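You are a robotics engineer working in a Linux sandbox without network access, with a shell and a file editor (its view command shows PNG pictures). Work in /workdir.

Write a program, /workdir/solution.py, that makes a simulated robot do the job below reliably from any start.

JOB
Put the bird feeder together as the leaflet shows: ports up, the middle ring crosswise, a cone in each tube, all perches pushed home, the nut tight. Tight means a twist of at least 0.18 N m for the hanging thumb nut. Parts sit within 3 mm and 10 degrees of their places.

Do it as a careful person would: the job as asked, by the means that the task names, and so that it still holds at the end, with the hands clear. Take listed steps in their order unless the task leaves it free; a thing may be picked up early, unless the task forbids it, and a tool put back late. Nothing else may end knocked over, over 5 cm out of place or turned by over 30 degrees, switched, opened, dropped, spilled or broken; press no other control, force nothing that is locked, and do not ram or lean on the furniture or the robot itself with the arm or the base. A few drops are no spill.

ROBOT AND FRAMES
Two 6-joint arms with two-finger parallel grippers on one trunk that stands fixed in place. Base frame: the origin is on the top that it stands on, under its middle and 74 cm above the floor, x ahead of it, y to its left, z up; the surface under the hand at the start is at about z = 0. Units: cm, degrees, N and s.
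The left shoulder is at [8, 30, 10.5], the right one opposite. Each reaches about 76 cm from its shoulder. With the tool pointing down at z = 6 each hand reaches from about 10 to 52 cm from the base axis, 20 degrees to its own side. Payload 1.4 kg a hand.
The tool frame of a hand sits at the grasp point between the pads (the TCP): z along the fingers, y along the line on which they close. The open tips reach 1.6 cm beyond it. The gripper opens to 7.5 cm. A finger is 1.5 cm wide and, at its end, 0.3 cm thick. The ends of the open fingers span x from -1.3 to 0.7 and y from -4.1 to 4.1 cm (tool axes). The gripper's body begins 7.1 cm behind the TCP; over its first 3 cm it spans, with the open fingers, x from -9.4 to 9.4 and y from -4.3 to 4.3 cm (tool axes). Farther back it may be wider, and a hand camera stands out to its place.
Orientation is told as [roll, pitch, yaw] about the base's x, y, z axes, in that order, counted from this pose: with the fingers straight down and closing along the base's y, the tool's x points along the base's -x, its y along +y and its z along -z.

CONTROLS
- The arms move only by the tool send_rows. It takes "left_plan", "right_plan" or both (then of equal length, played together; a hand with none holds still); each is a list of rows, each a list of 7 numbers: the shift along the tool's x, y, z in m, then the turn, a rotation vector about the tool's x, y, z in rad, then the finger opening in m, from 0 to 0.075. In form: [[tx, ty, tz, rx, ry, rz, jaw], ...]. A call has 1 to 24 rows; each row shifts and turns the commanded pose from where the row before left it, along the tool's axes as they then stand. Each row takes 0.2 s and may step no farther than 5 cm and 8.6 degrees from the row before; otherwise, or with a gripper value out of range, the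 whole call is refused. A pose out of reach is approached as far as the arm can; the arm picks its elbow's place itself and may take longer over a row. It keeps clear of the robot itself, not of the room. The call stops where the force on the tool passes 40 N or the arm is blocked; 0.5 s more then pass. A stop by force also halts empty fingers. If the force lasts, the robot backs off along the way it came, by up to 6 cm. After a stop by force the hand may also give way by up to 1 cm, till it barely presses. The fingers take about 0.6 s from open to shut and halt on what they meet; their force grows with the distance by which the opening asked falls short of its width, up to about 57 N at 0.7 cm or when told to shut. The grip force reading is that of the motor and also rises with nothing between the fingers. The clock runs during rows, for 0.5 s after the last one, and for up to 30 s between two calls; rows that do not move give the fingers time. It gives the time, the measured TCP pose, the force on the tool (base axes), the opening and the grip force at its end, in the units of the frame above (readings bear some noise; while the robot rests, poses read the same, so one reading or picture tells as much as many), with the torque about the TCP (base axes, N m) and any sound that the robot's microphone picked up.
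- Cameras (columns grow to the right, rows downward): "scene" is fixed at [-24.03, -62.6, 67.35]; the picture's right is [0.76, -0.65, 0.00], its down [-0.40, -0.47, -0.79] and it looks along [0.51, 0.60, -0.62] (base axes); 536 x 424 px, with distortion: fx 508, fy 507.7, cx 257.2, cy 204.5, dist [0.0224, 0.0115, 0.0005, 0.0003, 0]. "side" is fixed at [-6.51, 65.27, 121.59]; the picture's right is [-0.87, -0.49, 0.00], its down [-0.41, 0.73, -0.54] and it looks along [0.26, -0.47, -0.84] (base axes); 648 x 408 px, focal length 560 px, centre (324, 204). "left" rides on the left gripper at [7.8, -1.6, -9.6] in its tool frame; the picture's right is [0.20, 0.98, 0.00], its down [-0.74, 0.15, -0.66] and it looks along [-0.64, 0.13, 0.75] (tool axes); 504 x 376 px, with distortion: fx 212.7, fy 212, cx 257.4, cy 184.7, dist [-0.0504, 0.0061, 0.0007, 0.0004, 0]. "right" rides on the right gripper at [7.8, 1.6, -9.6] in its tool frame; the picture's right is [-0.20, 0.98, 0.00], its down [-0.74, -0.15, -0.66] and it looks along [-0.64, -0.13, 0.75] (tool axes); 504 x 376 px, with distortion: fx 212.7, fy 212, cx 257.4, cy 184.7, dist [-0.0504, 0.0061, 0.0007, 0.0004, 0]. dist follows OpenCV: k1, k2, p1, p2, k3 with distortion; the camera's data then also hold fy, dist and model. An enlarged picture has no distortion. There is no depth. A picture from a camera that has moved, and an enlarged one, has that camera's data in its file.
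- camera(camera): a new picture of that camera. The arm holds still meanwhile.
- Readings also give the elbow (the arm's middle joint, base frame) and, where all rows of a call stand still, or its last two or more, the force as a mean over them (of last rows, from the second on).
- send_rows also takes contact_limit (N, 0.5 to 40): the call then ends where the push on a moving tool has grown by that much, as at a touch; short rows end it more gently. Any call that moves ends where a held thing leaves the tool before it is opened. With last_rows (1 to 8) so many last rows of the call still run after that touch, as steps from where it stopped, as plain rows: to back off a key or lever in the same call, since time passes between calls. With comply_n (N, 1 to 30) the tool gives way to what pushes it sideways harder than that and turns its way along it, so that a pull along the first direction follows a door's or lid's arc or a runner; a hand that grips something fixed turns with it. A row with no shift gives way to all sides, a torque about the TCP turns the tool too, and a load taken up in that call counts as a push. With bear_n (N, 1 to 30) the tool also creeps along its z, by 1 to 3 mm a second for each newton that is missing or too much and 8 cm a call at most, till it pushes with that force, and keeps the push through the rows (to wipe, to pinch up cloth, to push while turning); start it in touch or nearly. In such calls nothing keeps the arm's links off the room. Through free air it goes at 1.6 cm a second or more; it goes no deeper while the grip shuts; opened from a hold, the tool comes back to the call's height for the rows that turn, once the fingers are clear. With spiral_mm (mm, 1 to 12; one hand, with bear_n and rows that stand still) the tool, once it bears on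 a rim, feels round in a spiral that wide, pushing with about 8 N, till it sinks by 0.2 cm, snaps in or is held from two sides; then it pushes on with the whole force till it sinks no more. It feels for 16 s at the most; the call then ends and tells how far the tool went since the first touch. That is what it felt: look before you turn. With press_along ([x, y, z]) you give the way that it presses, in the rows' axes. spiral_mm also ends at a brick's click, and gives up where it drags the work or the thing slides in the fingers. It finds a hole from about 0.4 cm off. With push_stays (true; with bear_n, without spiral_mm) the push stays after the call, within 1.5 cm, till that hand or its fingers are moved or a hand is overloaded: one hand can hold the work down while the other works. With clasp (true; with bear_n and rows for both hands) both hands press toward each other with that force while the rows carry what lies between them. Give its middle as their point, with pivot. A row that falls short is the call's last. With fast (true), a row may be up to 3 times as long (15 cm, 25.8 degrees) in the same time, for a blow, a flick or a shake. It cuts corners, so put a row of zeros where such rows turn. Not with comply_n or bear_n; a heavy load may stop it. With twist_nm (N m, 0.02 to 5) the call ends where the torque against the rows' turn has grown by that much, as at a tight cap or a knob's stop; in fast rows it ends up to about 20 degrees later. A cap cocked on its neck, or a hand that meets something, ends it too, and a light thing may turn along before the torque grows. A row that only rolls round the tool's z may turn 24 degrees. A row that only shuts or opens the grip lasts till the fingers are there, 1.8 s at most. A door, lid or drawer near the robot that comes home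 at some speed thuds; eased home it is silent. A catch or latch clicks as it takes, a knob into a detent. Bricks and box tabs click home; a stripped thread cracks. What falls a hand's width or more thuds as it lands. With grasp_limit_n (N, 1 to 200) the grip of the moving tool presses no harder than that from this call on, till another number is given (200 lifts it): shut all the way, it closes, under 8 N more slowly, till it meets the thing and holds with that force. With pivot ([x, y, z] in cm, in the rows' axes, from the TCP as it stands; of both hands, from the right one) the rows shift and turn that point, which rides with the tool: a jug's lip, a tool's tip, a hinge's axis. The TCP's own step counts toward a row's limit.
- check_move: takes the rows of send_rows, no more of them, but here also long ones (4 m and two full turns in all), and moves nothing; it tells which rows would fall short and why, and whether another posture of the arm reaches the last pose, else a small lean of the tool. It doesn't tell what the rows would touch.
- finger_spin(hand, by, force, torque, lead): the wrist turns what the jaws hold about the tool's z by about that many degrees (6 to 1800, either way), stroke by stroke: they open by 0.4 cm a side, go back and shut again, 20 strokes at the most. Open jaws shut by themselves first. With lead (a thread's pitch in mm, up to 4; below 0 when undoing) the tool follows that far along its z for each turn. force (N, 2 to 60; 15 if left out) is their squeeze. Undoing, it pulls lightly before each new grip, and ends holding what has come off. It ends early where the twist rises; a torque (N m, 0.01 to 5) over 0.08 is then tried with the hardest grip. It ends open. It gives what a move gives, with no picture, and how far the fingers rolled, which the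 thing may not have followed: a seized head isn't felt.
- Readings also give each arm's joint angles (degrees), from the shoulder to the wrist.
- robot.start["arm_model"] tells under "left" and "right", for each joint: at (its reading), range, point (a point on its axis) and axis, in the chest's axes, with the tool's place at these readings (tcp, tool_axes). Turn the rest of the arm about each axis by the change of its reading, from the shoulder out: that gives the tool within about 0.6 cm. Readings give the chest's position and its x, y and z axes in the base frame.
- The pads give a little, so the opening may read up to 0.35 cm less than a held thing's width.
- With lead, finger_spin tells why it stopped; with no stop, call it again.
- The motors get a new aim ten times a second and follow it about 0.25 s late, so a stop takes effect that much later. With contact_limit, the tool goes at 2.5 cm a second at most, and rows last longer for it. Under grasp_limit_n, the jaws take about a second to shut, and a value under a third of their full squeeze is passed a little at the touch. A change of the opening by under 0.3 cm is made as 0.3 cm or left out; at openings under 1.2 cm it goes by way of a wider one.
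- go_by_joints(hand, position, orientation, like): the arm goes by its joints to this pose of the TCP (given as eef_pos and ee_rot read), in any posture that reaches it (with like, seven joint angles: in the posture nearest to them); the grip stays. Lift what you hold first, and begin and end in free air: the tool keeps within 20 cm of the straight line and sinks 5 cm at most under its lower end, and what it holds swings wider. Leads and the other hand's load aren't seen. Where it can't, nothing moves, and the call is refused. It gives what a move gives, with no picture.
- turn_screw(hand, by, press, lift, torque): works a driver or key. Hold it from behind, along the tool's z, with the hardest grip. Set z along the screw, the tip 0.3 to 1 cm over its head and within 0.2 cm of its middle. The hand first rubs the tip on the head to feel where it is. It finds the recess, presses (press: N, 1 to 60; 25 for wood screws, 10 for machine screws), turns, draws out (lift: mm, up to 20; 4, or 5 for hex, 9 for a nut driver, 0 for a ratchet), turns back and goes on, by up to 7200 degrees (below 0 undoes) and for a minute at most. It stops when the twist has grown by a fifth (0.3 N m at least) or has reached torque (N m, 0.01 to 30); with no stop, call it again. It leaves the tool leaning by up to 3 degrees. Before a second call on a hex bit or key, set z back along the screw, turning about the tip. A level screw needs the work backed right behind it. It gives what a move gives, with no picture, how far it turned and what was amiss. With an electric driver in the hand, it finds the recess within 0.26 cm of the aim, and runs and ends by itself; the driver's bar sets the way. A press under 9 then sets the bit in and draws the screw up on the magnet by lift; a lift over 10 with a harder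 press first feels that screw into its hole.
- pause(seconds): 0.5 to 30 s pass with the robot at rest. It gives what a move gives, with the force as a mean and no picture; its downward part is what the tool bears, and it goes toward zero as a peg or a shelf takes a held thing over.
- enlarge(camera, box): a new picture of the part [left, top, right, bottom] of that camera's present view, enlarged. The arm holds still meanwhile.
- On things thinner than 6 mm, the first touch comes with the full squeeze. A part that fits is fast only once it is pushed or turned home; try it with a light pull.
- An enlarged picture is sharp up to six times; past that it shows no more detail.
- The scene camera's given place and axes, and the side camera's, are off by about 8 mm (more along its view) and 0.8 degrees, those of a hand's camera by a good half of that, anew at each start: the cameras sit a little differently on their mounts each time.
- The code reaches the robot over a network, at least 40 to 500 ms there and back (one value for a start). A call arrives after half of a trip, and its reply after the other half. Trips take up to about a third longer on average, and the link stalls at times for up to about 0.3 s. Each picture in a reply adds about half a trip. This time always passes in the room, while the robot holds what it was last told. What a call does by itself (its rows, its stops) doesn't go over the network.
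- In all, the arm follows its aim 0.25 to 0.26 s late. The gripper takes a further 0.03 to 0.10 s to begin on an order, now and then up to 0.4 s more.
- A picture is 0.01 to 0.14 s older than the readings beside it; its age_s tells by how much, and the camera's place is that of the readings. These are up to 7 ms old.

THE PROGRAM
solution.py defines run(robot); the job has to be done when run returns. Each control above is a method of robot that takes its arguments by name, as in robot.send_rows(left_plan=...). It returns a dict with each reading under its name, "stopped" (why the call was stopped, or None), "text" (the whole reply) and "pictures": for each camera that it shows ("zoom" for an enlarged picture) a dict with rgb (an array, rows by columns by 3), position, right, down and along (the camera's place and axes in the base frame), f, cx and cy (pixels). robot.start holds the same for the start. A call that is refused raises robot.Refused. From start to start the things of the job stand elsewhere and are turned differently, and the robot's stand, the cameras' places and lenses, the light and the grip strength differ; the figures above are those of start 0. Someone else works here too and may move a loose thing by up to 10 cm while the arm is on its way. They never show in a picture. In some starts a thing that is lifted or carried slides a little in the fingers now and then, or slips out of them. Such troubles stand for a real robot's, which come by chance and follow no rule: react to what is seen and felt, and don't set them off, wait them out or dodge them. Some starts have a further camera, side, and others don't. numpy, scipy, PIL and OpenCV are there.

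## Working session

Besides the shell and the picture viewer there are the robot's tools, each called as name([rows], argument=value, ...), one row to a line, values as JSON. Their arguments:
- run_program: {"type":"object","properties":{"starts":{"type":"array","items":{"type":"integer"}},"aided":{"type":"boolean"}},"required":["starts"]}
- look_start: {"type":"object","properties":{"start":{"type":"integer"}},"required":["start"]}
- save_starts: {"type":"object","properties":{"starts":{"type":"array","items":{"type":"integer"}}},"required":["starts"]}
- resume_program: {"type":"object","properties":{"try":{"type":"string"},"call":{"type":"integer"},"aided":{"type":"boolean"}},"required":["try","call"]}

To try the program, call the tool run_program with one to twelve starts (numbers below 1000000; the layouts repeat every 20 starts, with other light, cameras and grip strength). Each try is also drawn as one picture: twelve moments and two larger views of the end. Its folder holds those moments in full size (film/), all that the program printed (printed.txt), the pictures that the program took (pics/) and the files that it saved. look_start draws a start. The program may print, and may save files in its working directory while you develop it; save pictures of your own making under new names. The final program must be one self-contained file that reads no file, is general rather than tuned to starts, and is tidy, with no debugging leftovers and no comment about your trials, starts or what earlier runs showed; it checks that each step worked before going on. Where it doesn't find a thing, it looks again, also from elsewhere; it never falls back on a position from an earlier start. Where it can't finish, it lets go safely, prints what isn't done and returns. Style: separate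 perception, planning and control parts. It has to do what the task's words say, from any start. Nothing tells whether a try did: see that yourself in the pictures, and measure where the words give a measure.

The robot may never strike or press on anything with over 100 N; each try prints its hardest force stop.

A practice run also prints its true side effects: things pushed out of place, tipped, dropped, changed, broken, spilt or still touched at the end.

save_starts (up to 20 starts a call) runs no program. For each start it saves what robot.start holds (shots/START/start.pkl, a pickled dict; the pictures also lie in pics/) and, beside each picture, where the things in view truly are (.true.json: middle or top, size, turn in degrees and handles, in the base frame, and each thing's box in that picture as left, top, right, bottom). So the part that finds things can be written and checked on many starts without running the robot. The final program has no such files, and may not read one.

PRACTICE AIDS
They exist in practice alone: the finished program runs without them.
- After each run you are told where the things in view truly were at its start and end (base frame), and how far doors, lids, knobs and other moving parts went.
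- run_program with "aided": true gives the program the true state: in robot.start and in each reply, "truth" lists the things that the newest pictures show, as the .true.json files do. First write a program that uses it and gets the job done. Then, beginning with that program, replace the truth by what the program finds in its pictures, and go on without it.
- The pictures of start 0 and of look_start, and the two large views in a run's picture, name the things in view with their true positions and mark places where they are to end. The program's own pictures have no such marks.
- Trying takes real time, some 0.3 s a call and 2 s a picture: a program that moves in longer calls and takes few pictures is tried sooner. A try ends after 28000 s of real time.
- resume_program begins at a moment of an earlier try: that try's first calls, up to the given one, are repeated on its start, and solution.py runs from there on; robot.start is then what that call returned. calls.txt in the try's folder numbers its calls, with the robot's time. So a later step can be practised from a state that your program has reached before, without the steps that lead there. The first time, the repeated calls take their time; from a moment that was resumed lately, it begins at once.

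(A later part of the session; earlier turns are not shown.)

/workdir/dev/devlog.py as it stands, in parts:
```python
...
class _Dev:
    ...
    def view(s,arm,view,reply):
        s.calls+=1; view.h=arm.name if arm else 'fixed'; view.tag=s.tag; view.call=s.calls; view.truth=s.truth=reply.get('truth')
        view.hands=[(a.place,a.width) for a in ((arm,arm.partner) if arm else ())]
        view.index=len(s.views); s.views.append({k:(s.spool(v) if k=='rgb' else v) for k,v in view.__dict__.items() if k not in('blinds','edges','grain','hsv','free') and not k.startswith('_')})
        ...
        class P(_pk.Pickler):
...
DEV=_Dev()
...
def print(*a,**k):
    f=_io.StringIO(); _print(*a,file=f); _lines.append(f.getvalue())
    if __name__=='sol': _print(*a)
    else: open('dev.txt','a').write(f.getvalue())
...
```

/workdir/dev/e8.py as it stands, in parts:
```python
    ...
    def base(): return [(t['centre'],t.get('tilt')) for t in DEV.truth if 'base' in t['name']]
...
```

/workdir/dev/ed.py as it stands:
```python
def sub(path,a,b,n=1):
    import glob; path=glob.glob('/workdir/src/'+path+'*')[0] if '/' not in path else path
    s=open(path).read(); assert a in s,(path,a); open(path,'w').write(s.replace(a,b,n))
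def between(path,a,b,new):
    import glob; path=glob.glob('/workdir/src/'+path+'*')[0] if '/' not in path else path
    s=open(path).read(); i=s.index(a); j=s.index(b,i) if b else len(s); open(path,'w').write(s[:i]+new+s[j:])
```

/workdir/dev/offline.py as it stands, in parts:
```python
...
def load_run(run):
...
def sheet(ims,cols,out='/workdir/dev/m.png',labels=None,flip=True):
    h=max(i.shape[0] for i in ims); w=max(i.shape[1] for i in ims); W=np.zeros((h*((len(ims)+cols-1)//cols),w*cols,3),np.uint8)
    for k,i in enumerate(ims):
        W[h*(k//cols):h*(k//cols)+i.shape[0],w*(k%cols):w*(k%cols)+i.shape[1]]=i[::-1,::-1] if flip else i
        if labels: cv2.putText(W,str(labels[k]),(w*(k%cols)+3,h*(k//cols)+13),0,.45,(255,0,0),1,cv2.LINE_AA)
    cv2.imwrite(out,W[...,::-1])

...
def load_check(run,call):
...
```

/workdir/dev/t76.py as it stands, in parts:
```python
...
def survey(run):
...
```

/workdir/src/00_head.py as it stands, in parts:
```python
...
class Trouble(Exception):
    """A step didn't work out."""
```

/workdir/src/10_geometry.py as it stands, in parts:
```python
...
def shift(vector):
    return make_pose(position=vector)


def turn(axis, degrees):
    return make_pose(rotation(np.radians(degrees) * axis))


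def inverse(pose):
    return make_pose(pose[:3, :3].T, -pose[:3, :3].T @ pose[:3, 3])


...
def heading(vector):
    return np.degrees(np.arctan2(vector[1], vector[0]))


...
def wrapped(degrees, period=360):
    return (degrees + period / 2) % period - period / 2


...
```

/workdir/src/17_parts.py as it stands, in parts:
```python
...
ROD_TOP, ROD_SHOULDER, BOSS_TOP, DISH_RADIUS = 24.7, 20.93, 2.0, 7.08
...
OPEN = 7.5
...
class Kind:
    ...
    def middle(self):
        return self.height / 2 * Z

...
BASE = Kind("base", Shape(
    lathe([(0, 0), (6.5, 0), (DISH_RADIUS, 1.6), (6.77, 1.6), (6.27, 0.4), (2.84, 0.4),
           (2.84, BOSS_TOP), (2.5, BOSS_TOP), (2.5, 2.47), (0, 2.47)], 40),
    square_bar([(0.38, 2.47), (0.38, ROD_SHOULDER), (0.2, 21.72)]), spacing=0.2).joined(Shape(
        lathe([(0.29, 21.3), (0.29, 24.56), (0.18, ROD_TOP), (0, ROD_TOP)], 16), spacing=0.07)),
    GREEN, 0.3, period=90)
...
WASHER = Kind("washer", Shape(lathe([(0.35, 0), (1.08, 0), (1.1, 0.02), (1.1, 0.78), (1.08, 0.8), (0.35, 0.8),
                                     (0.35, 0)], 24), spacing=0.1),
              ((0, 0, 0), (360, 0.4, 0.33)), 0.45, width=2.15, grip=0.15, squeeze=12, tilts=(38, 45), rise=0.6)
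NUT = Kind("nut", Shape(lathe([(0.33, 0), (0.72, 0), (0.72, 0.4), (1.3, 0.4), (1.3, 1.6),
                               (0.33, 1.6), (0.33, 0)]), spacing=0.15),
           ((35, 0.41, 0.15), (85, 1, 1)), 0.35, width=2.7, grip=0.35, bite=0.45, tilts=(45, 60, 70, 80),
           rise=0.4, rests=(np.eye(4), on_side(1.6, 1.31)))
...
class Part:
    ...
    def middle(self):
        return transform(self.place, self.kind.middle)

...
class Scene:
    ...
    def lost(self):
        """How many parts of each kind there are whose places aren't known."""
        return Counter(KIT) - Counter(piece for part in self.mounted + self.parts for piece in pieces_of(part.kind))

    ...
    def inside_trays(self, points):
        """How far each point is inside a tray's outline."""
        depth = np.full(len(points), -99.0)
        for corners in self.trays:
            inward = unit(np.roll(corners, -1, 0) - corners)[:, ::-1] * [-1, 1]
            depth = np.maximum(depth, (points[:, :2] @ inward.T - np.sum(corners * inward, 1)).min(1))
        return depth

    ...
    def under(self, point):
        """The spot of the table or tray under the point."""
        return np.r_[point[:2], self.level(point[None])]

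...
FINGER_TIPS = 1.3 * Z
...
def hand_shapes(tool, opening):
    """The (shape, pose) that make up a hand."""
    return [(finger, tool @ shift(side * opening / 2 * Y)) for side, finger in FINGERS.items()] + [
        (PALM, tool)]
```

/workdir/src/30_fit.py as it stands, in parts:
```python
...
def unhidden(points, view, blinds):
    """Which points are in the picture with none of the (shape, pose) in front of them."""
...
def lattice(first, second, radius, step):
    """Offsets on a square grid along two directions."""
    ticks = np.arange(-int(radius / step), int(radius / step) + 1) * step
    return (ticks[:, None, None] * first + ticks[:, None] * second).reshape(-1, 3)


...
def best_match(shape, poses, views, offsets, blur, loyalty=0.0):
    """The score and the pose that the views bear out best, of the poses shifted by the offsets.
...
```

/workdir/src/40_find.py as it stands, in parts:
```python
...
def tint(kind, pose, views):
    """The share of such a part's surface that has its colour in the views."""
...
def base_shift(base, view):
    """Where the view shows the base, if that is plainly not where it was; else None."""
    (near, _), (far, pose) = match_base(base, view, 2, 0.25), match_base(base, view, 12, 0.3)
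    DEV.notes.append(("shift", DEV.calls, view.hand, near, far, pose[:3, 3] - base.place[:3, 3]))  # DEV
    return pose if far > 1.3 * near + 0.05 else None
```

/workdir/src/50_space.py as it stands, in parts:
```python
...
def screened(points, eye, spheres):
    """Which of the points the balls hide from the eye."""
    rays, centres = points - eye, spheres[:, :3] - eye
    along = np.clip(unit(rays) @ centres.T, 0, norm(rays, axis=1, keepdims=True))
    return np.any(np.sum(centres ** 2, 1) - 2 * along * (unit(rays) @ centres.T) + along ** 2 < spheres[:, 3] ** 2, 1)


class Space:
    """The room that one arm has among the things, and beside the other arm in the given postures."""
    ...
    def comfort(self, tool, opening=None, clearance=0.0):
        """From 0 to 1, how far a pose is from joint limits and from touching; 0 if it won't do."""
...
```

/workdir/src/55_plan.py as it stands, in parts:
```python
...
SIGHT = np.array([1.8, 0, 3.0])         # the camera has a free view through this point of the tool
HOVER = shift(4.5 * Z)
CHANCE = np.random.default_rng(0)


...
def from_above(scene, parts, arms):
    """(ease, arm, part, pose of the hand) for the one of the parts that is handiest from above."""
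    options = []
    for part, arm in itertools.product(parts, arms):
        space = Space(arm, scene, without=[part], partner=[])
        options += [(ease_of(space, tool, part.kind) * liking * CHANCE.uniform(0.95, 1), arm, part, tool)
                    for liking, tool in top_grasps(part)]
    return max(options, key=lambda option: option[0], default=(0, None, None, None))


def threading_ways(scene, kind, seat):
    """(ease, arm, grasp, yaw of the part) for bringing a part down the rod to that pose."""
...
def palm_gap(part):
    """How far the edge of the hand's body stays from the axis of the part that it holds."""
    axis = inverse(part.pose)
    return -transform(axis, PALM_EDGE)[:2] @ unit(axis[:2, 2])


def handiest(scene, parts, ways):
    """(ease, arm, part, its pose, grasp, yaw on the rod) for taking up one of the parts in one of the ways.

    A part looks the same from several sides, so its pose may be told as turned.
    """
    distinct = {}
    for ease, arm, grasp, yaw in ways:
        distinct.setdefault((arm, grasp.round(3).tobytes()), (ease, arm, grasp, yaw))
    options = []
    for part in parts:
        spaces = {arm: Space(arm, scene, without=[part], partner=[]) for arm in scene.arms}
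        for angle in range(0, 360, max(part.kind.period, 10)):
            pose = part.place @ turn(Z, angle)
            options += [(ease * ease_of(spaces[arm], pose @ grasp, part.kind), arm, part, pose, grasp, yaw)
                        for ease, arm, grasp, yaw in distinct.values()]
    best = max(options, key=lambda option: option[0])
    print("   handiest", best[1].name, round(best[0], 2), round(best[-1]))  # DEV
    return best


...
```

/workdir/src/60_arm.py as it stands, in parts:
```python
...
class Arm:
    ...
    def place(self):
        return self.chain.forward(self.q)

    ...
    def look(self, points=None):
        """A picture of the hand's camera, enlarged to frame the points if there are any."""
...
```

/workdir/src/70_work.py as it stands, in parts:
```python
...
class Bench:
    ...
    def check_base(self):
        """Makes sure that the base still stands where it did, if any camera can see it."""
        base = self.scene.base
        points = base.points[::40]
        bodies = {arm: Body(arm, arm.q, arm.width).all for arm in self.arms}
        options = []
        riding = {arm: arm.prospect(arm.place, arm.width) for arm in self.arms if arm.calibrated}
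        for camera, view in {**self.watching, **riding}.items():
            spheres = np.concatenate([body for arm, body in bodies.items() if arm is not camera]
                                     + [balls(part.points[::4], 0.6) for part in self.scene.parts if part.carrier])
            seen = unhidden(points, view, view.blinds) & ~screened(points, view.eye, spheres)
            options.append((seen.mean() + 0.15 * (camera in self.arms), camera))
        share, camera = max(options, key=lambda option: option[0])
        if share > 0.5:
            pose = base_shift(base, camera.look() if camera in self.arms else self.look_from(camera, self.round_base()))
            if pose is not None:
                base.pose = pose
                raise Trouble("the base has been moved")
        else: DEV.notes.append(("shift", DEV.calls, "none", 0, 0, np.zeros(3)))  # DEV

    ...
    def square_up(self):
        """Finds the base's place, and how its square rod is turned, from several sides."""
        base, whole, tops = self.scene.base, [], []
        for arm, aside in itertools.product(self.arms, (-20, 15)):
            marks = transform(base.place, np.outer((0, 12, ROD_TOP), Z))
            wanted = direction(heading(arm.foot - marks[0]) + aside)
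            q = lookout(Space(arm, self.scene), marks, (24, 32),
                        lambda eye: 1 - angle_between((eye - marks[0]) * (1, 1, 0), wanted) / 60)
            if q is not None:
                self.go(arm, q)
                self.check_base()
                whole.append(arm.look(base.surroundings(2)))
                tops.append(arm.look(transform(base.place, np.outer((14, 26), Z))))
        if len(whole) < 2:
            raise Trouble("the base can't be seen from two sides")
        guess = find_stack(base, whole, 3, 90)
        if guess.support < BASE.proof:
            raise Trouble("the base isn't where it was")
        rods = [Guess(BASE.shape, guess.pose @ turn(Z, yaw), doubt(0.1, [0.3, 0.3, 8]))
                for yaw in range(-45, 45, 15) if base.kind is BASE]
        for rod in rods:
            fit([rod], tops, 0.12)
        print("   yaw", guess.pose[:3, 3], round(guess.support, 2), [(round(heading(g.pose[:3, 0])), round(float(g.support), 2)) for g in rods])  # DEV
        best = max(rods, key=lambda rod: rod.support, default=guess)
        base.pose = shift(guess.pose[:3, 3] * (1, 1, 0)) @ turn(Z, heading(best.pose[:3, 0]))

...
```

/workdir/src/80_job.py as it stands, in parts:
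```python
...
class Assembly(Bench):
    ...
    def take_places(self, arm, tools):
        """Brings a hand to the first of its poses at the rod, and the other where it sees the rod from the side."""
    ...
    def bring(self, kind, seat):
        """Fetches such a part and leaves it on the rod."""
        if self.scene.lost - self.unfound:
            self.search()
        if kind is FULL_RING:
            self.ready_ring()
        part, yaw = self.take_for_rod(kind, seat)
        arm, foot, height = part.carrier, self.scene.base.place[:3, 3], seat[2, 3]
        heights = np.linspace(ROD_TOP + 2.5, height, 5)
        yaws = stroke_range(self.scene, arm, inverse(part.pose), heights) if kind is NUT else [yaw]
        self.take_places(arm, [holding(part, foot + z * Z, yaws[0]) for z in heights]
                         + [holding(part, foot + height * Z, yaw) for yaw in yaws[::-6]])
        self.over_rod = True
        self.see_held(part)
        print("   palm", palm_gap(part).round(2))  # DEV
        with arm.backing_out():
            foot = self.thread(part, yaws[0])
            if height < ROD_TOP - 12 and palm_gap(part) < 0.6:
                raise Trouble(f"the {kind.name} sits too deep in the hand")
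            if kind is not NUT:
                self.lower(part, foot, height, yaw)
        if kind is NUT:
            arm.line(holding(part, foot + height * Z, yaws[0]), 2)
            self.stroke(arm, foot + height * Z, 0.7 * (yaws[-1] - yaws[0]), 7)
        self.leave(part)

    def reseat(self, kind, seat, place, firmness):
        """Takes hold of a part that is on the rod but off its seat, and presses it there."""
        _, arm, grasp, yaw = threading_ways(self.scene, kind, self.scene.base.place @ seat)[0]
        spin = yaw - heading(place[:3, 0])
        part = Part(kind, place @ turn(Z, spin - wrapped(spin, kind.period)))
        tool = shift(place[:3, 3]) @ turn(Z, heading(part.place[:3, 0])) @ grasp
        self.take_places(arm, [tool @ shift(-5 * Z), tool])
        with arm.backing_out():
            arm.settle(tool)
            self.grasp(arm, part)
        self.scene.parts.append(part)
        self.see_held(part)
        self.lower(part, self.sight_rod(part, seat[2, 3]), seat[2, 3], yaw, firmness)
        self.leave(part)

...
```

View /workdir/dev/m.png

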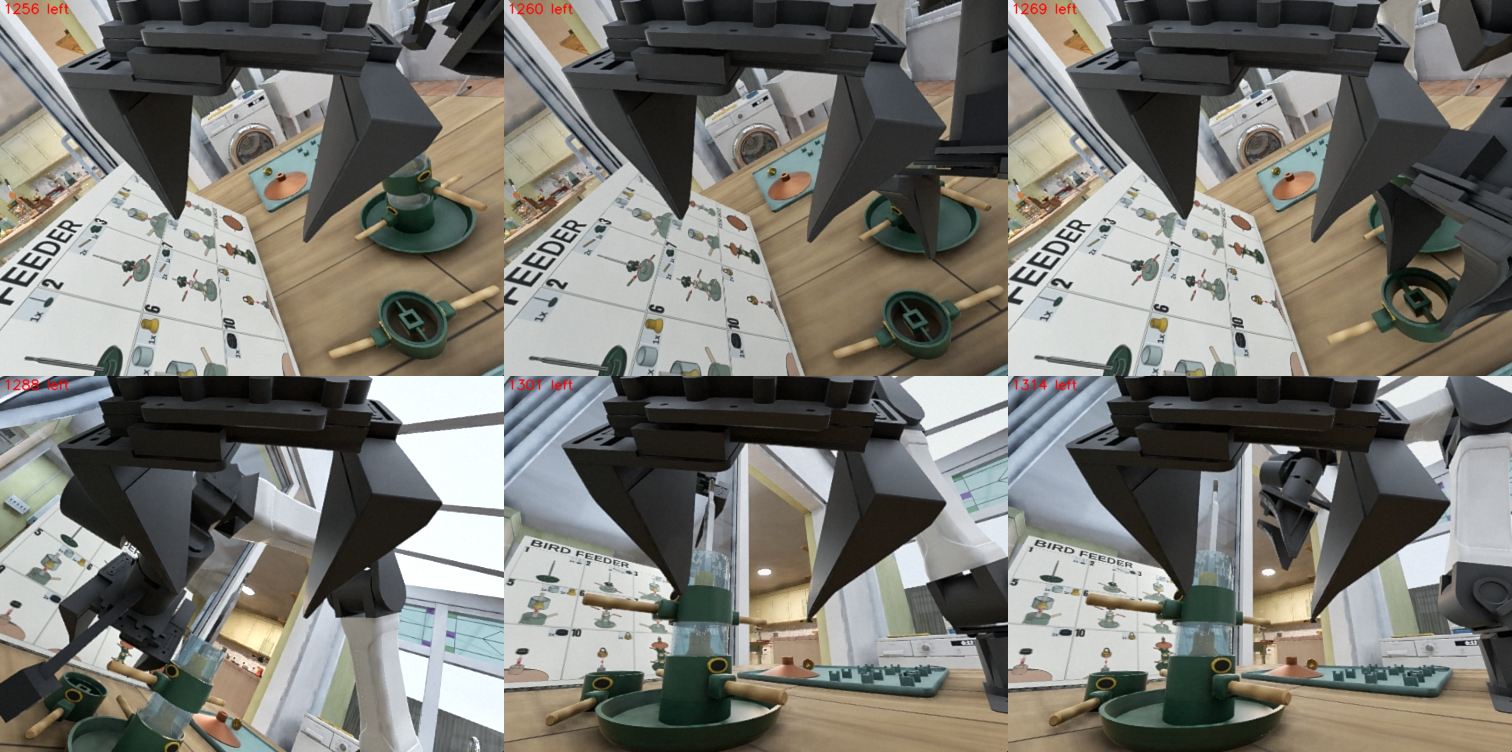

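```bash
cd /workdir
sed -n '/^def unhidden/,/^def /p;/^def scan/,/^def /p;/^def best_match/,/^def /p' src/*.py | grep -v '^$'; sed -n '124,141p;200,238p' runs/036_start134/dev.txt | grep -v "climb\|down \|stack" | cut -c1-170
```

```text
def unhidden(points, view, blinds):
    """Which points are in the picture with none of the (shape, pose) in front of them."""
    seen = view.shows(view.project(points), 2) & ((points - view.eye) @ view.pose[:3, 2] > 1)
    for shape, pose in blinds:
        back = inverse(pose)
        seen[seen] = ~shape.hides(transform(back, points[seen]), transform(back, view.eye))
    return seen
def visible_marks(shape, pose, view, others=(), most=220):
def scan(shape, pose, views, offsets, blur, others=()):
    """How well the shape's edges meet those in the views when it is shifted by each offset."""
    total, count = np.zeros(len(offsets)), 0
    for view in views:
        marks = visible_marks(shape, pose, view, others, 100)
        if len(marks) > 2:
            points, _, normals, gains = project_marks(shape, pose, marks, view)
            ridges = view.ridges(blur * np.median(norm(gains, axis=1)))
            strength = edge_strength(ridges, view.project(points[:, None] + offsets), normals)
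            total, count = total + np.sum(np.maximum(strength, 0) ** 2, 0), count + len(marks)
    return total / max(count, 20)
def lattice(first, second, radius, step):
def best_match(shape, poses, views, offsets, blur, loyalty=0.0):
    """The score and the pose that the views bear out best, of the poses shifted by the offsets.
    With loyalty, the first pose as it stands wins unless another is better by that share.
    """
    matches, lengths = [], norm(offsets, axis=1)
    for pose in poses:
        strangeness = np.maximum(np.sqrt(lengths / max(lengths.max(), 0.1)), 0.4 * bool(matches))
        scores = scan(shape, pose, views, offsets, blur) * (1 - loyalty * strangeness)
        matches.append((scores.max(), shift(offsets[scores.argmax()]) @ pose))
    return max(matches, key=lambda match: match[0])
# ======================================================================================
# Perception: finding the things
# ======================================================================================
CELL = 0.25
TABLE = np.dstack([*np.mgrid[4:62:CELL, -76:76:CELL], np.zeros((232, 608))])
TEAL = (135, 0.07, 0.45), (212, 0.38, 1)
STANDING = doubt([0.5, 0.5, 0.15], [1, 1, 8])
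RESTING = doubt([0.5, 0.5, 0.25], [0.3, 0.3, 6])
UPRIGHT = doubt([0.5, 0.5, 0.25], 0.3)
TUMBLED = doubt(0.5, 8)
IN_HAND = doubt([0.3, 0.1, 0.3], [3, 6, 5])
PITCHES = (0, -3, 3, -6, 6, -9, 9, -13, 13)
def coloured(view, colour):
== call 431 step4 t=714 real 1610
   ways 36 0.97 left -60
   handiest right 0.59 54
   lying tube [-0.14  0.13  0.35  0.22  0.13  0.2 ] 0.70/0.99
   held tube [-0.21 -0.   -0.14  0.03 -0.32  0.52] 0.68/0.99 4.93
   held tube [-0.01 -0.02 -0.03 -0.09 -2.36 -0.71] 0.71/0.99 4.9
   palm 0.94
      relate [-0.24 -0.12 -0.48] 1.63 [0.68 0.64] [-0.03 -0.04 -0.02 -0.25  0.57  0.19]
   rel [-0.19 -0.12 25.56] [0.51 0.39]
      relate [-0.12 -0.12 -0.48] 1.59 [0.64 0.65] [ 0.02  0.05 -0.03 -0.77  0.34 -0.75]
   rel [-0.03 -0.04 25.03] [0.41 0.86]
      relate [-0.24  0.   -0.48] 1.65 [0.67 0.7 ] [-0.03 -0.05 -0.   -0.02  0.12  0.15]
   rel [ 0.04  0.02 23.8 ] [0.01 0.18]
      relate [-0.12  0.   -0.36] 1.68 [0.71 0.61] [-0.03 -0.01  0.01  0.78 -0.25  0.48]
   rel [ 0.24 -0.03  5.4 ] [-0.11 -0.84]
   yaw [27.68 -2.84  0.06] 0.48 []
   seated [ 0.46 -0.01  0.25] [-13.33  -1.97] 1 [0.6  0.66]
   seated [0.49 0.02 0.25] [-13.6   -2.16] -1 [0.58 0.67]
   seated [ 0.03 -0.18  0.43] [-0.86  0.36] 0 [0.26 0.69]
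   seated [0.52 0.02 0.23] [-14.05  -2.04] 0 [0.53 0.67]
   TRUE [(' base', [26.7, -2.7, 12.4], -92.0, 0), (' tube', [26.8, -2.7, 6.5], -72.0, 14), (' cone', [26.8, -2.7, 5.7], 178.0, 0)]
   held tube [-0.19  0.14  0.21 -1.51  0.45 -1.58] 0.54/0.99 5.0
      relate [-0.36  0.24  0.24] 1.4 [0.62 0.61] [-0.05  0.09 -0.01 -0.11  0.14 -0.23]
   rel [0.46 0.05 4.65] [-13.15  -1.96]
      relate [-0.36  0.12  0.36] 1.56 [0.63 0.61] [ 0.03 -0.01 -0.   -0.92 -0.94  0.19]
   rel [ 0.01 -0.16  4.82] [-1.64  1.6 ]
   seated [ 0.   -0.02  0.3 ] [-0.57 -0.43] 0 [0.59 0.66]
   TRUE [(' base', [27.0, -3.1, 12.4], -88.0, 0), (' tube', [27.0, -3.1, 6.7], -74.0, 1), (' cone', [27.0, -3.1, 5.7], -180.0, 0)]
== call 754 step5 t=1175 real 2501
```

```bash
cd /workdir/dev; cat t106.py; grep -h "TRUE" ../runs/036*/dev.txt ../runs/029*/dev.txt | grep -o "(' tube', [^)]*)" | awk -F, '{print $NF}' | sort | uniq -c
```

```text
# offline stock-taking on first surveys, against truth
from t76 import *
import sol
sol.print=lambda *a,**k:None
for run in sorted(r.split('/')[-1] for p in sys.argv[1:] for r in glob.glob(f'/workdir/runs/{p}')):
    try: job,V=survey(run)
    except Exception as e: print(run,'skip',type(e)); continue
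    sc=job.scene; old=list(sc.parts); sc.parts=sc.parts[:1]; t=time.time(); job.take_stock(V)
    d=[(p.kind.name,round(float(min([norm(p.middle-o.middle) for o in old if o.kind is p.kind]+[99])),1)) for p in sc.parts]
    print(run,'lost',[k.name for k in sc.lost.elements()],[x for x in d if x[1]>.35],'%.0fs'%(time.time()-t)); sol.DEV.fits=[]
    128  0)
     44  1)
      1  14)
      1  15)
      1  16)
      2  17)
      1  18)
      5  2)
      1  3)
      1  4)
```

```bash
cd /workdir/dev; cat > t127.py <<'EOF'
from offline import *
import sol
for run in sorted(r.split('/')[-1] for p in sys.argv[1:] for r in glob.glob(f'/workdir/runs/{p}')):
    try: L=load_run(run)
    except Exception as e: continue
    V={v.call:v for v in L['views']}; out=[]
    for n in L['notes']:
        if n[0]=='shift' and n[2]!='none' and n[4]>1.15*n[3]+.03 and n[1] in V:
            v=V[n[1]]; tr=[t for t in v.truth or [] if 'base' in t['name']]
            before=[t for u in L['views'] if u.call<n[1]-12 or u.call<6 for t in u.truth or [] if 'base' in t['name']]
            if not before: continue
            p0=np.array(before[-1]['centre'])*(1,1,0)
            cs=[c for c in L['checks'] if c<n[1]]
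            if cs:
                try: p0=load_check(run,max(cs)).scene.base.place[:3,3]
                except Exception: pass
            out.append('%d %s %.2f/%.2f%s d%s true%s tint %.2f->%.2f'%(n[1],n[2],n[3],n[4],'*'*bool(n[4]>1.3*n[3]+.05),n[5][:2],np.subtract(tr[0]['centre'],before[-1]['centre'])[:2] if tr else '?',tint(BASE,shift(p0),[v]),tint(BASE,shift(p0+n[5]),[v])))
    if out: print(run,*out[:3],sep='\n   ')
EOF
timeout 500 python3 t127.py '028*' '029*' '036*'
```

```text
036_start125 3040 None 0.42/0.51 d[-0.6 -0.6] true[0. 0.] tint 0.27->0.37 3097 None 0.39/0.49 d[-0.6 -0.6] true[0. 0.] tint 0.27->0.37 3184 None 0.42/0.52 d[-0.6 -0.6] true[0. 0.] tint 0.27->0.37
036_start134 1269 left 0.17/0.34* d[  7.5 -12. ] true[0. 0.] tint 0.36->0.00 1301 left 0.25/0.35 d[-7.5 11.7] true[0. 0.] tint 0.23->0.28 1353 left 0.21/0.28 d[-4.2 10.2] true[0. 0.] tint 0.26->0.46
```

```bash
cd /workdir/dev; cat t76.py | head -24; cat t110.py | head -12
```

```text
from offline import *
import re
def survey(run):
    c=int(re.search(r'== call (\d+) step1 ',open(f'/workdir/runs/{run}/dev.txt').read()).group(1))
    import os
    f=f'/workdir/runs/{run}/survey.pkl'
    if not os.path.exists(f):
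        L=pickle.load(open(f'/workdir/runs/{run}/log.pkl','rb'))
        pickle.dump(dict(views=[v for v in L['views'] if v['call']<=c and v['h']!='fixed' and v['focal'][0]<230],check=L['checks'][c]),open(f,'wb'))
    L=pickle.load(open(f,'rb')); import io,zlib,base64; G=sys.modules['sol'].__dict__
    class U(pickle.Unpickler):
        def persistent_load(u,k): return None if k=='robot' else G[k]
    job=U(io.BytesIO(zlib.decompress(base64.b64decode(L['check'][1])))).load(); V=[]
    for d in L['views']:
        v=lazy(f'/workdir/runs/{run}',d)
        arm=[a for a in job.arms if a.name==v.hand][0]; arm.locate(v); V.append(v)
    return job,V
def ortho(views,h):
    cells=np.dstack([*np.mgrid[8:58:.125,-60:66:.125],np.full((400,1008),h)]); im=0; W=0
    for v in views:
        px,rays=v.project(cells),v.eye-cells
        w=read_pixels(v.free,px)*(-rays@v.pose[:3,2]>1)*(np.maximum(rays[...,2],0)/norm(rays,axis=2)**3*900)**3
        im=im+w[...,None]*read_pixels(v.rgb,px); W=W+w
    return np.uint8(im/(W[...,None]+1e-9))
"per-view residuals of the calibration"
from offline import *
import inspect,re
G=sys.modules['sol'].__dict__
src=open('/workdir/src/20_camera.py').read()
f=src[src.index('def calibrate_arms'):src.index('def triangulate')]
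f=f.replace("    return [(v[:6]","    global BV; BV=by_view,poses,misses\n    return [(v[:6]")
exec(f,G)
def survey_views(L):
    c=min(k for k,v in L['checks'].items() if v[0]=='step1')
    t=max([0]+[k for k,v in L['checks'].items() if v[0]=='trouble' and k<c])
    V=[v for v in L['views'] if t<v.call<=c and v.h!='fixed' and v.rgb.shape[1]==504 and v.lens.any()]
```

```bash
cd /workdir/dev; PYTHONPATH=.:$PYTHONPATH python3 - <<'EOF'
from ed import *
sub('40','''    return pose if far > 1.3 * near + 0.05 else None
''','''    moved = far > 1.3 * near + 0.05 and tint(BASE, pose, [view]) > max(tint(BASE, base.place, [view]), 0.15)
    return pose if moved else None


def find_strayed_base(base, views):
    """The likeliest pose of a base that may stand well off its place, by edges and by colour."""
    matches = [best_match(base.kind.shape, [shift(offset) @ base.place], views, lattice(X, Y, 3, 0.3), 0.15)
               for offset in lattice(X, Y, 12, 6)]
    return max(matches, key=lambda match: match[0] + tint(BASE, match[1], views))[1]
''')
sub('70','''            seen = unhidden(points, view, view.blinds) & ~screened(points, view.eye, spheres)
''','''            seen = unhidden(points, view, hands) & ~screened(points, view.eye, spheres)
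''')
sub('70','''        options = []
        riding =''','''        hands = [blind for arm in self.arms for blind in hand_shapes(arm.place, arm.width)]
        options = []
        riding =''')
sub('70','''            raise Trouble("the base isn't where it was")
        rods''','''            base.pose = find_strayed_base(base, [arm.look() for arm in self.arms] + list(map(self.look_from, self.watching)))
            raise Trouble("the base isn't where it was")
        rods''')
sub('55','''def handiest(''','''def righting_way(scene, kind, seat, place):
    """(arm, pose of the part, pose of the hand, yaw on the rod) for taking hold of a part that is off its seat.

    The hand leans with the part, so that its body stays clear of the rod as it rights it.
    """
    spaces, options = {arm: Space(arm, scene, without=[scene.base], partner=[]) for arm in scene.arms}, []
    for (ease, arm, grasp, yaw), pitch in itertools.product(threading_ways(scene, kind, seat), (0, 4, 8, 12, 16)):
        spin = yaw - heading(place[:3, 0])
        pose = place @ turn(Z, spin - wrapped(spin, kind.period))
        tool = (shift(place[:3, 3]) @ turn(Z, heading(pose[:3, 0])) @ grasp
                @ shift(FINGER_TIPS) @ turn(Y, -pitch) @ shift(-FINGER_TIPS))
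        lack = max(0, 0.7 - palm_gap(Part(kind, inverse(tool) @ pose))) * (seat[2, 3] < PALM_LEVEL)
        merit = ease * spaces[arm].comfort(tool, OPEN, 0.6) / (1 + 5 * lack + pitch / 30)
        options.append((merit, arm, pose, tool, yaw))
    return max(options, key=lambda option: option[0])[1:]


def handiest(''')
sub('55','''HOVER = shift(4.5 * Z)
''','''HOVER = shift(4.5 * Z)
PALM_LEVEL = ROD_TOP - 12               # with a part lower than this, the hand's body is beside the rod
''')
sub('80','height < ROD_TOP - 12 and','height < PALM_LEVEL and')
between('80','        _, arm, grasp, yaw = threading_ways(self.scene, kind, self.scene.base.place @ seat)[0]','        self.take_places(arm, [tool @','''        arm, pose, tool, yaw = righting_way(self.scene, kind, self.scene.base.place @ seat, place)
        part = Part(kind, pose)
''')
EOF
grep -n "FINGER_TIPS =" ../src/*.py; grep -n "^def lattice" -A5 ../src/30_fit.py; grep -n "^NUT = " -A8 ../src/17_parts.py; grep -h "seek nut" ../runs/02[789]*/dev.txt ../runs/036*/dev.txt | sed 's/([^)]*)//g; s/  seek nut//' | tr '\n' '|'
```

```text
../src/17_parts.py:281:FINGER_TIPS = 1.3 * Z
120:def lattice(first, second, radius, step):
121-    """Offsets on a square grid along two directions."""
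122-    ticks = np.arange(-int(radius / step), int(radius / step) + 1) * step
123-    return (ticks[:, None, None] * first + ticks[:, None] * second).reshape(-1, 3)
124-
125-
122:NUT = Kind("nut", Shape(lathe([(0.33, 0), (0.72, 0), (0.72, 0.4), (1.3, 0.4), (1.3, 1.6),
123-                               (0.33, 1.6), (0.33, 0)]), spacing=0.15),
124-           ((35, 0.41, 0.15), (85, 1, 1)), 0.35, width=2.7, grip=0.35, bite=0.45, tilts=(45, 60, 70, 80),
125-           rise=0.4, rests=(np.eye(4), on_side(1.6, 1.31)))
126-LOOP = Shape(loft([[((0.88 + 0.13 * np.cos(b)) * np.cos(a), 0.13 * np.sin(b), 2.17 + (1.08 + 0.13 * np.cos(b)) * np.sin(a))
127-                    for b in np.radians(range(0, 360, 36))] for a in np.radians(range(-20, 201, 20))]))
128-
129-# All loose parts, the plainest to see first.
130-KIT = [ROOF] + 3 * [RING] + 3 * [CONE] + 6 * [PERCH] + [NUT, WASHER] + 3 * [TUBE]
 0.72/0.61| 0.62/0.66| 0.42/0.46| 0.42/0.46| 0.54/0.89 0.35/0.40 0.08/0.27| 0.42/0.85| 0.48/0.86 0.11/0.18 0.11/0.15| 0.50/0.85 0.00/0.00 0.00/0.00| 0.64/0.61| 0.63/0.75| 0.34/0.23 0.32/0.17 0.20/0.13| 0.34/0.23 0.32/0.17 0.20/0.13| 0.30/0.05 0.08/0.48| 0.30/0.05 0.08/0.48| | | 0.28/0.59| 0.28/0.59| 0.47/0.64 0.28/0.96 0.35/0.00| 0.24/0.30| 0.24/0.30| | | 0.24/0.38| 0.24/0.38| | | 0.77/0.69| 0.53/0.77| 0.62/0.49 0.28/0.00 0.25/0.00| 0.24/0.14 0.24/0.00| 0.24/0.14 0.24/0.00| 0.35/0.21 0.17/0.00| 0.35/0.21 0.17/0.00| 0.16/0.49 0.30/0.18 0.25/0.21| 0.16/0.49 0.30/0.18 0.25/0.21| 0.27/0.20 0.29/0.15 0.33/0.00| 0.27/0.20 0.29/0.15 0.33/0.00| 0.35/0.31 0.23/0.39 0.16/0.00| 0.35/0.31 0.23/0.39 0.16/0.00| 0.37/0.38 0.32/0.28 0.19/0.13| 0.37/0.38 0.32/0.28 0.19/0.13| 0.17/0.14 0.18/0.11 0.18/0.00| 0.17/0.14 0.18/0.11 0.18/0.00| 0.26/0.16 0.13/0.15| 0.26/0.16 0.13/0.15| 0.38/0.00 0.24/0.23 0.24/0.00| 0.38/0.00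 0.24/0.23 0.24/0.00| 0.32/0.29 0.30/0.30 0.45/0.01| 0.32/0.29 0.30/0.30 0.45/0.01| 0.73/0.66| 0.58/0.55 0.13/0.19 0.11/0.20| 0.45/0.43 0.12/0.12 0.07/0.19| 0.64/0.53 0.35/0.26 0.32/0.15| 0.54/0.83 0.44/0.40 0.40/0.00| 0.51/0.56 0.25/0.19 0.31/0.00| 0.61/0.95 0.13/0.19 0.09/0.00| 0.46/0.83 0.11/0.00 0.08/0.00| 0.75/0.63 0.35/0.17 0.00/0.00| 0.70/0.76 0.29/0.16| 0.61/0.59| 0.57/0.58| 0.58/0.56| 0.57/0.42| 0.52/0.49 0.43/0.25| 0.65/0.54 0.26/0.30 0.29/0.15| 0.61/0.58| 0.44/0.46 0.15/0.18 0.12/0.00| 0.51/0.89 0.36/0.11| 0.68/0.62 0.17/0.12 0.13/0.00| 0.32/0.13 0.15/0.13 0.18/0.00| 0.32/0.13 0.15/0.13 0.18/0.00| 0.34/0.33 0.20/0.09| 0.34/0.33 0.20/0.09| 0.48/0.24 0.34/0.32 0.33/0.02| 0.29/0.41 0.34/0.18 0.36/0.03| 0.29/0.41 0.34/0.18 0.36/0.03| 0.42/0.73 0.12/0.33| 0.42/0.73 0.12/0.33| 0.33/0.44 0.40/0.06 0.26/0.10| 0.33/0.44 0.40/0.06 0.26/0.10| 0.41/0.25 0.38/0.14 0.34/0.17| 0.29/0.40| 0.29/0.40| 0.35/0.54 0.20/0.54 0.37/0.12| 0.35/0.41 0.54/0.00| 0.35/0.41 0.54/0.00| 0.37/0.40 0.39/0.12 0.31/0.25| 0.37/0.40 0.39/0.12 0.31/0.25| 0.52/0.00 0.34/0.32 0.44/0.00| 0.52/0.00 0.34/0.32 0.44/0.00| 0.45/0.76 0.18/0.21| 0.68/0.61 0.15/0.00 0.08/0.12| 0.63/0.70| 0.59/0.63 0.26/0.00 0.14/0.12| 0.68/0.62 0.23/0.05 0.24/0.00| 0.56/0.70 0.14/0.11 0.10/0.19| 0.61/0.53| 0.68/0.78| 0.54/0.61| 0.63/0.64 0.24/0.18|
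```

```bash
cd /workdir/dev; PYTHONPATH=.:$PYTHONPATH python3 - <<'EOF'
from ed import *
between('40','    unusual = {guess:','\n\ndef has_perch','''    if kind is NUT:                     # its colour is proof enough, as a close look will follow
        return [guess for guess in found if guess.support > 0.25 and tints[guess] > 0.3][:count]
    unusual = {guess: abs(guess.pose[2, 2] - rests[0][2, 2]) > 0.5 and not tumbled for guess in found}
    return [guess for guess in found if guess.support > kind.proof + 0.1 * unusual[guess] and tints[guess] > 0.2][:count]
''')
EOF
sed -i 's/.load(); V=\[\]/.load(); V=[]; [DEV.upgrade(a) for a in job.arms]/' t76.py
cat > t128.py <<'EOF'
"whole survey offline with the present calibration, against truth"
from t76 import *
import sol
log=[]; sol.print=lambda *a,**k:log.append(' '.join(map(str,a))); sol.survey_postures=lambda *a,**k:[]
def resid(sc,V):
    T={}
    for v in V:
        for t in v.truth or []: T[tuple(t['centre'])]=t['name']
    T=np.array(list(T)); P=np.array([p.middle for p in sc.parts if p.kind.name in('base','ring','cone','tube','perch')])[:,:2]
    M=T[cdist(P,T[:,:2]).argmin(1),:2]
    for _ in range(3):
        a,b=(P-P.mean(0))@[1,1j],(M-M.mean(0))@[1,1j]; r=np.sum(b*a.conj()); s=abs(r)/np.sum(abs(a)**2); r/=abs(r); e=abs(a*r-b)
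        Q=np.c_[(a*r).real,(a*r).imag]+M.mean(0); M=T[cdist(Q,T[:,:2]).argmin(1),:2]
    return 'rms %.2f max %.2f sc %.3f'%(np.sqrt(np.mean(e**2)),e.max(),s)
def redo(run):
    job,V=survey(run); sc=job.scene; old=resid(sc,V); nut=[p.middle for p in sc.parts if p.kind is NUT]
    sc.parts=sc.parts[:1]; sc.trays=[]; job.surveyed=False
    job.look_round=lambda p:V; job.check_base=job.align_cameras=lambda:None; log.clear()
    job.survey(); lv=[l for l in log if l.startswith('level')][0]
    print(run,'old',old,'| new',resid(sc,V),'lost',[k.name for k in sc.lost.elements()],'nut',[p.middle for p in sc.parts if p.kind is NUT],*[a.motors.drift for a in job.arms],lv[:20],flush=True); sol.DEV.fits=[]
    return job,V
if __name__=='__main__':
  for run in sorted(r.split('/')[-1] for p in sys.argv[1:] for r in glob.glob(f'/workdir/runs/{p}')): redo(run)
EOF
(timeout 560 python3 t128.py '036_start12[3-8]' > /tmp/a.txt 2>&1 & timeout 560 python3 t128.py 036_start129 '036_start13*' > /tmp/b.txt 2>&1; wait); cat /tmp/a.txt /tmp/b.txt
```

```text
036_start123 old rms 0.26 max 0.39 sc 0.992 | new rms 0.20 max 0.29 sc 0.994 lost [] nut [array([ 33.84, -48.75,   1.31])] [-0.96  0.33  0.01] [ 0.76 -0.34  0.03] level [-0.06 -0.01] 
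036_start124 old rms 0.21 max 0.36 sc 0.994 | new rms 0.12 max 0.20 sc 0.997 lost [] nut [array([ 34.2 , -41.06,   1.2 ])] [ 0.79  0.56 -0.14] [-1.57 -0.01  0.26] level [-0.5   0.02] 
036_start125 old rms 0.44 max 0.86 sc 0.991 | new rms 0.08 max 0.14 sc 0.998 lost [] nut [array([ 34.  , -48.47,   1.31])] [-0.63  0.72 -0.02] [-2.29  0.18  0.17] level [ 0.01 -0.01] 
036_start126 old rms 0.25 max 0.40 sc 0.992 | new rms 0.13 max 0.21 sc 0.996 lost [] nut [array([ 33.  , -42.01,   1.2 ])] [-0.47 -0.3   0.11] [-0.44 -0.88 -0.13] level [-0.24  0.36] 
036_start127 old rms 0.22 max 0.36 sc 0.993 | new rms 0.19 max 0.33 sc 0.994 lost [] nut [array([ 44.74, -41.1 ,   1.71])] [ 0.38  0.26 -0.02] [ 1.09  0.45 -0.18] level [-0.61 -0.44] 
036_start128 old rms 0.26 max 0.45 sc 0.992 | new rms 0.23 max 0.39 sc 0.993 lost [] nut [array([ 41.58, -45.39,   1.71])] [-0.41  0.03  0.18] [ 1.01 -0.67 -0.17] level [-0.07  0.08] 
036_start129 old rms 0.05 max 0.10 sc 1.000 | new rms 0.07 max 0.11 sc 0.999 lost [] nut [array([ 37.71, -49.76,   1.2 ])] [-0.03 -0.54 -0.09] [-1.19 -0.4   0.08] level [-0.15  0.25] 
036_start130 old rms 0.19 max 0.38 sc 0.994 | new rms 0.14 max 0.24 sc 0.996 lost [] nut [array([ 36.71, -52.33,   1.31])] [-1.03 -0.35 -0.14] [-1.08 -0.25  0.13] level [-0.25  0.04] 
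036_start131 old rms 0.25 max 0.45 sc 0.993 | new rms 0.26 max 0.41 sc 0.993 lost [] nut [array([ 40.44, -45.34,   1.71])] [-0.63  0.28  0.11] [-0.61 -0.32 -0.07] level [0.12 0.34] -0
036_start132 old rms 0.24 max 0.34 sc 0.993 | new rms 0.15 max 0.23 sc 0.995 lost [] nut [array([ 43.31, -55.11,   1.31])] [-1.12  0.66  0.31] [-0.61  0.53 -0.34] level [0.19 0.33] -0
036_start133 old rms 0.08 max 0.11 sc 1.001 | new rms 0.07 max 0.12 sc 1.001 lost [] nut [array([ 37.4 , -16.58,   1.71])] [ 1.51  0.49 -0.19] [-0.02  0.47  0.21] level [-0.09 -0.24] 
036_start134 old rms 0.17 max 0.28 sc 0.995 | new rms 0.16 max 0.24 sc 0.995 lost [] nut [array([ 40.85, -43.07,   1.71])] [ 0.73 -1.02 -0.24] [ 0.9  -1.16  0.15] level [-0.03 -0.09] 
```

```bash
cd /workdir/dev
cat > t129.py <<'EOF'
from t128 import *
job,V=redo('036_start125'); sc=job.scene; nut=[p for p in sc.parts if p.kind is NUT][0]; sc.parts=[sc.base,nut]
print(nut.place[:3,2],sc.inside_trays(nut.middle[None]),sc.trays,from_above(sc,[nut],job.arms)[0])
j=load_check('036_start125',2938); print(j.scene.trays)
L=load_run('036_start125'); W=[v for v in L['views'] if 2925<v.call<=2938 and v.focal[0]>300 and v.h!='fixed'][-2:]
sheet([v.rgb for v in W],2)
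EOF
python3 t129.py; sed -n '/^class Scene/,$p' ../src/17_parts.py | sed -n '1,100p'
```

```text
036_start125 old rms 0.44 max 0.86 sc 0.991 | new rms 0.08 max 0.14 sc 0.998 lost [] nut [array([ 34.  , -48.47,   1.31])] [-0.63  0.72 -0.02] [-2.29  0.18  0.17] level [ 0.01 -0.01] 
[-0.93 -0.36  0.  ] [-2.17] [array([[12.95, 41.42],
       [12.95, 14.82],
       [44.55, 14.82],
       [44.55, 41.42]]), array([[ 12.95, -46.3 ],
       [ 44.55, -46.3 ],
       [ 44.55, -19.7 ],
       [ 12.95, -19.7 ]])] 0.1251625279152758
[array([[14.27, 41.16],
       [14.61, 14.56],
       [46.2 , 14.96],
       [45.87, 41.55]]), array([[ 15.75, -20.54],
       [ 16.01, -47.55],
       [ 47.57, -47.25],
       [ 47.31, -20.23]])]
class Scene:
    """What is known of the room."""

    def __init__(self, arms, base):
        self.arms, self.base = arms, base
        self.parts = [base]
        self.mounted = []               # the parts on the rod, with their seats in the base's frame
        self.unchecked = None           # one more, that has been left there and not been looked at yet
        self.rise = 0.0                 # how high the top tube stands over its seat, with all that is on it
        self.forks = []                 # the poses of the pairs of forks in which perches lie or lay
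        self.trays = []                 # the corners of each, anticlockwise
        self.leaflet = None             # points on its board, once that is found
        self.fixtures = None            # points on all that stands about and is no part

    @property
    def lost(self):
        """How many parts of each kind there are whose places aren't known."""
        return Counter(KIT) - Counter(piece for part in self.mounted + self.parts for piece in pieces_of(part.kind))

    def lose(self, part):
        self.parts = [other for other in self.parts if other is not part]

    def pile(self, kind, seat, rise):
        """Notes a part on the rod, which is seen so high over its seat. The base's shape takes it in."""
        self.mounted, self.unchecked, stack = self.mounted + [Part(kind, seat)], None, BASE
        self.rise = self.rise if kind is NUT else np.clip(rise, 0, 0.33)
        top_ring = max(part.pose[2, 3] for part in self.mounted if part.kind is FULL_RING)
        for part in self.mounted:
            raised = part.kind in (TUBE, ROOF, WASHER) and part.pose[2, 3] > top_ring
            stack = stack.joined(part.kind, shift(raised * self.rise * Z) @ part.pose, period=180)
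        self.base.kind = stack

    def held_by(self, arm):
        return next((part for part in self.parts if part.carrier is arm), None)

    def inside_trays(self, points):
        """How far each point is inside a tray's outline."""
        depth = np.full(len(points), -99.0)
        for corners in self.trays:
            inward = unit(np.roll(corners, -1, 0) - corners)[:, ::-1] * [-1, 1]
            depth = np.maximum(depth, (points[:, :2] @ inward.T - np.sum(corners * inward, 1)).min(1))
        return depth

    def level(self, points):
        """How high the ground is under each point; the base's dish has a floor like a tray's."""
        in_dish = np.abs(norm(points[:, :2] - self.base.pose[:2, 3], axis=1) - 4.7) < 1.8
        return TRAY_FLOOR * (in_dish | (self.inside_trays(points) > 0))

    def under(self, point):
        """The spot of the table or tray under the point."""
        return np.r_[point[:2], self.level(point[None])]

    def rested(self, kind, pose):
        """The nearest pose in which such a part lies still."""
        if Part(kind, pose).tumbled:
            return pose
        middle, nudges = transform(pose, kind.middle), lattice(X, Y, 0.8, 0.1)
        on_rim = np.abs(self.inside_trays(middle + nudges)) < kind.radius + 0.2
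        middle += nudges[np.argmin(norm(nudges, axis=1) + on_rim)]
        spot, options = self.under(middle), []
        for rest in kind.rests:
            along = 0 if abs(rest[2, 2]) > 0.99 else 2
            options.append(shift(spot) @ turn(Z, heading(pose[:3, along]) - heading(rest[:3, along])) @ rest)
        return min(options, key=lambda option: norm(option[:3, 2:] - pose[:3, 2:]))

    def note_fixtures(self):
        """Gathers points on the leaflet, on the trays' rims and on the perches' forks."""
        rims = [np.linspace((*a, TRAY_RIM - 0.1), (*b, TRAY_RIM - 0.1), 130)
                for corners in self.trays for a, b in zip(corners, np.roll(corners, 1, 0))]
        filled = [shift(part.middle) @ turn(Z, heading(part.place[:3, 2]))
                  for part in self.parts if part.kind is PERCH and part.middle[2] > 1.5]
        self.forks = filled + [old for old in self.forks if all(norm((old - new)[:3, 3]) > 2 for new in filled)]
        prongs = list(itertools.product((-2.6, -2.2, 2.2, 2.6), (-0.65, 0.65), (-0.9, -0.1)))
        self.fixtures = np.concatenate([self.leaflet] + rims + [transform(pose, prongs) for pose in self.forks])

    def vacant(self, point, room):
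        """Whether the point is that far from all known parts, and neither on a tray's rim nor under the leaflet."""
        for part in self.parts:
            x, y, z = transform(inverse(part.place), point) - part.kind.middle
            outside = max(np.hypot(x, y) - part.kind.radius, abs(z) - part.kind.height / 2)
            distances = norm(part.points - point, axis=1)[part.points[:, 2] > 0.55]
            if (outside < room and part is not self.base) or np.any(distances < room + 0.5):
                return False
        return (abs(self.inside_trays(point[None])[0]) > 0.4
                and norm((self.leaflet - point)[:, :2], axis=1).min() > room + 1.5)


FINGER = blocks([(-9.5, 0.6, 0.53, 2.39, -6.15), (-9.5, 0.6, 0.45, 2.39, -5.0),
                 (-5.25, 0.6, 0.33, 1.66, -3.15), (-3.15, 0.58, 0.18, 0.8, -1.0),
                 (-0.68, 0.56, 0.0, 0.34, 1.58)])
FINGERS = {1: Shape(FINGER, spacing=0.15), -1: Shape(FINGER[:, ::-1] * [1, -1, 1], spacing=0.15)}
FINGER_TIPS = 1.3 * Z
FINGER_GREY = 64
PALM_EDGE = np.array([-9.4, 0, -6.2])
PALM = Shape(blocks([(-4.4, -4.4, 0, 0, -20), (-7.3, -1.5, -2.9, 2.9, -20), (-9.4, 0.7, -4.3, 4.3, -9),
                     (-9.4, 0.7, -4.3, 4.3, -6.2), (-4.4, -4.4, 0, 0, -6.2)]))


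def hand_shapes(tool, opening):
    """The (shape, pose) that make up a hand."""
```

View /workdir/dev/m.png

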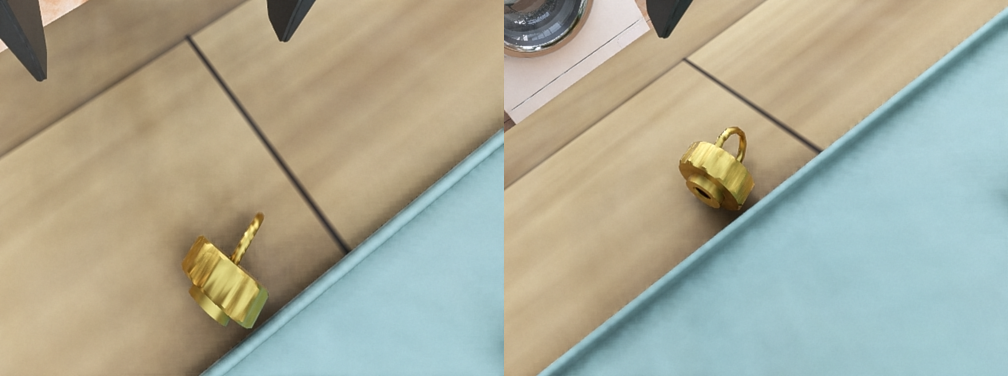

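```bash
cd /workdir/dev; grep -n "TRAY_RIM.*=" ../src/*.py | head -2; cat > t130.py <<'EOF'
from offline import *
import sol
sol.print=lambda *a,**k:None
job=load_check('036_start123',[c for c,v in load_run('036_start123')['checks'].items() if v[0]=='step13'][0]); sc=job.scene
y0=min(t[:,1].min() for t in sc.trays)
for kind,rest,yaw in [(NUT,NUT.rests[1],a) for a in (0,45,90)]+[(NUT,NUT.rests[0],0),(WASHER,WASHER.rests[0],0)]:
    out=[]
    for d in (-2.8,-2.4,-2,-1.7,-1.4,-1.1,1.1,1.4,1.7,2,2.4):
        p=Part(kind,shift(sc.under(np.array([34,y0+d])))@turn(Z,yaw)@rest); sc.parts=[sc.base,p]
        out.append('%.1f:%.2f'%(sc.inside_trays(p.middle[None])[0],from_above(sc,[p],job.arms[1:])[0]))
    print(kind.name,p.place[:3,2],*out)
EOF
python3 t130.py
```

```text
../src/17_parts.py:14:TRAY_FLOOR, TRAY_RIM = 0.4, 1.0
nut [1. 0. 0.] -3.0:0.22 -2.6:0.20 -2.2:0.17 -1.9:0.20 -1.6:0.17 -1.3:0.15 0.9:0.36 1.2:0.30 1.5:0.30 1.8:0.33 2.2:0.30
nut [0.71 0.71 0.  ] -3.0:0.25 -2.6:0.18 -2.2:0.15 -1.9:0.16 -1.6:0.13 -1.3:0.15 0.9:0.30 1.2:0.29 1.5:0.30 1.8:0.30 2.2:0.32
nut [0. 1. 0.] -3.0:0.96 -2.6:0.92 -2.2:0.66 -1.9:0.49 -1.6:0.35 -1.3:0.20 0.9:0.27 1.2:0.35 1.5:0.50 1.8:0.64 2.2:0.83
nut [0. 0. 1.] -3.0:0.85 -2.6:0.84 -2.2:0.71 -1.9:0.63 -1.6:0.50 -1.3:0.36 0.9:0.21 1.2:0.19 1.5:0.28 1.8:0.39 2.2:0.54
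washer [0. 0. 1.] -3.0:0.74 -2.6:0.72 -2.2:0.64 -1.9:0.55 -1.6:0.46 -1.3:0.34 0.9:0.10 1.2:0.17 1.5:0.25 1.8:0.35 2.2:0.48
```

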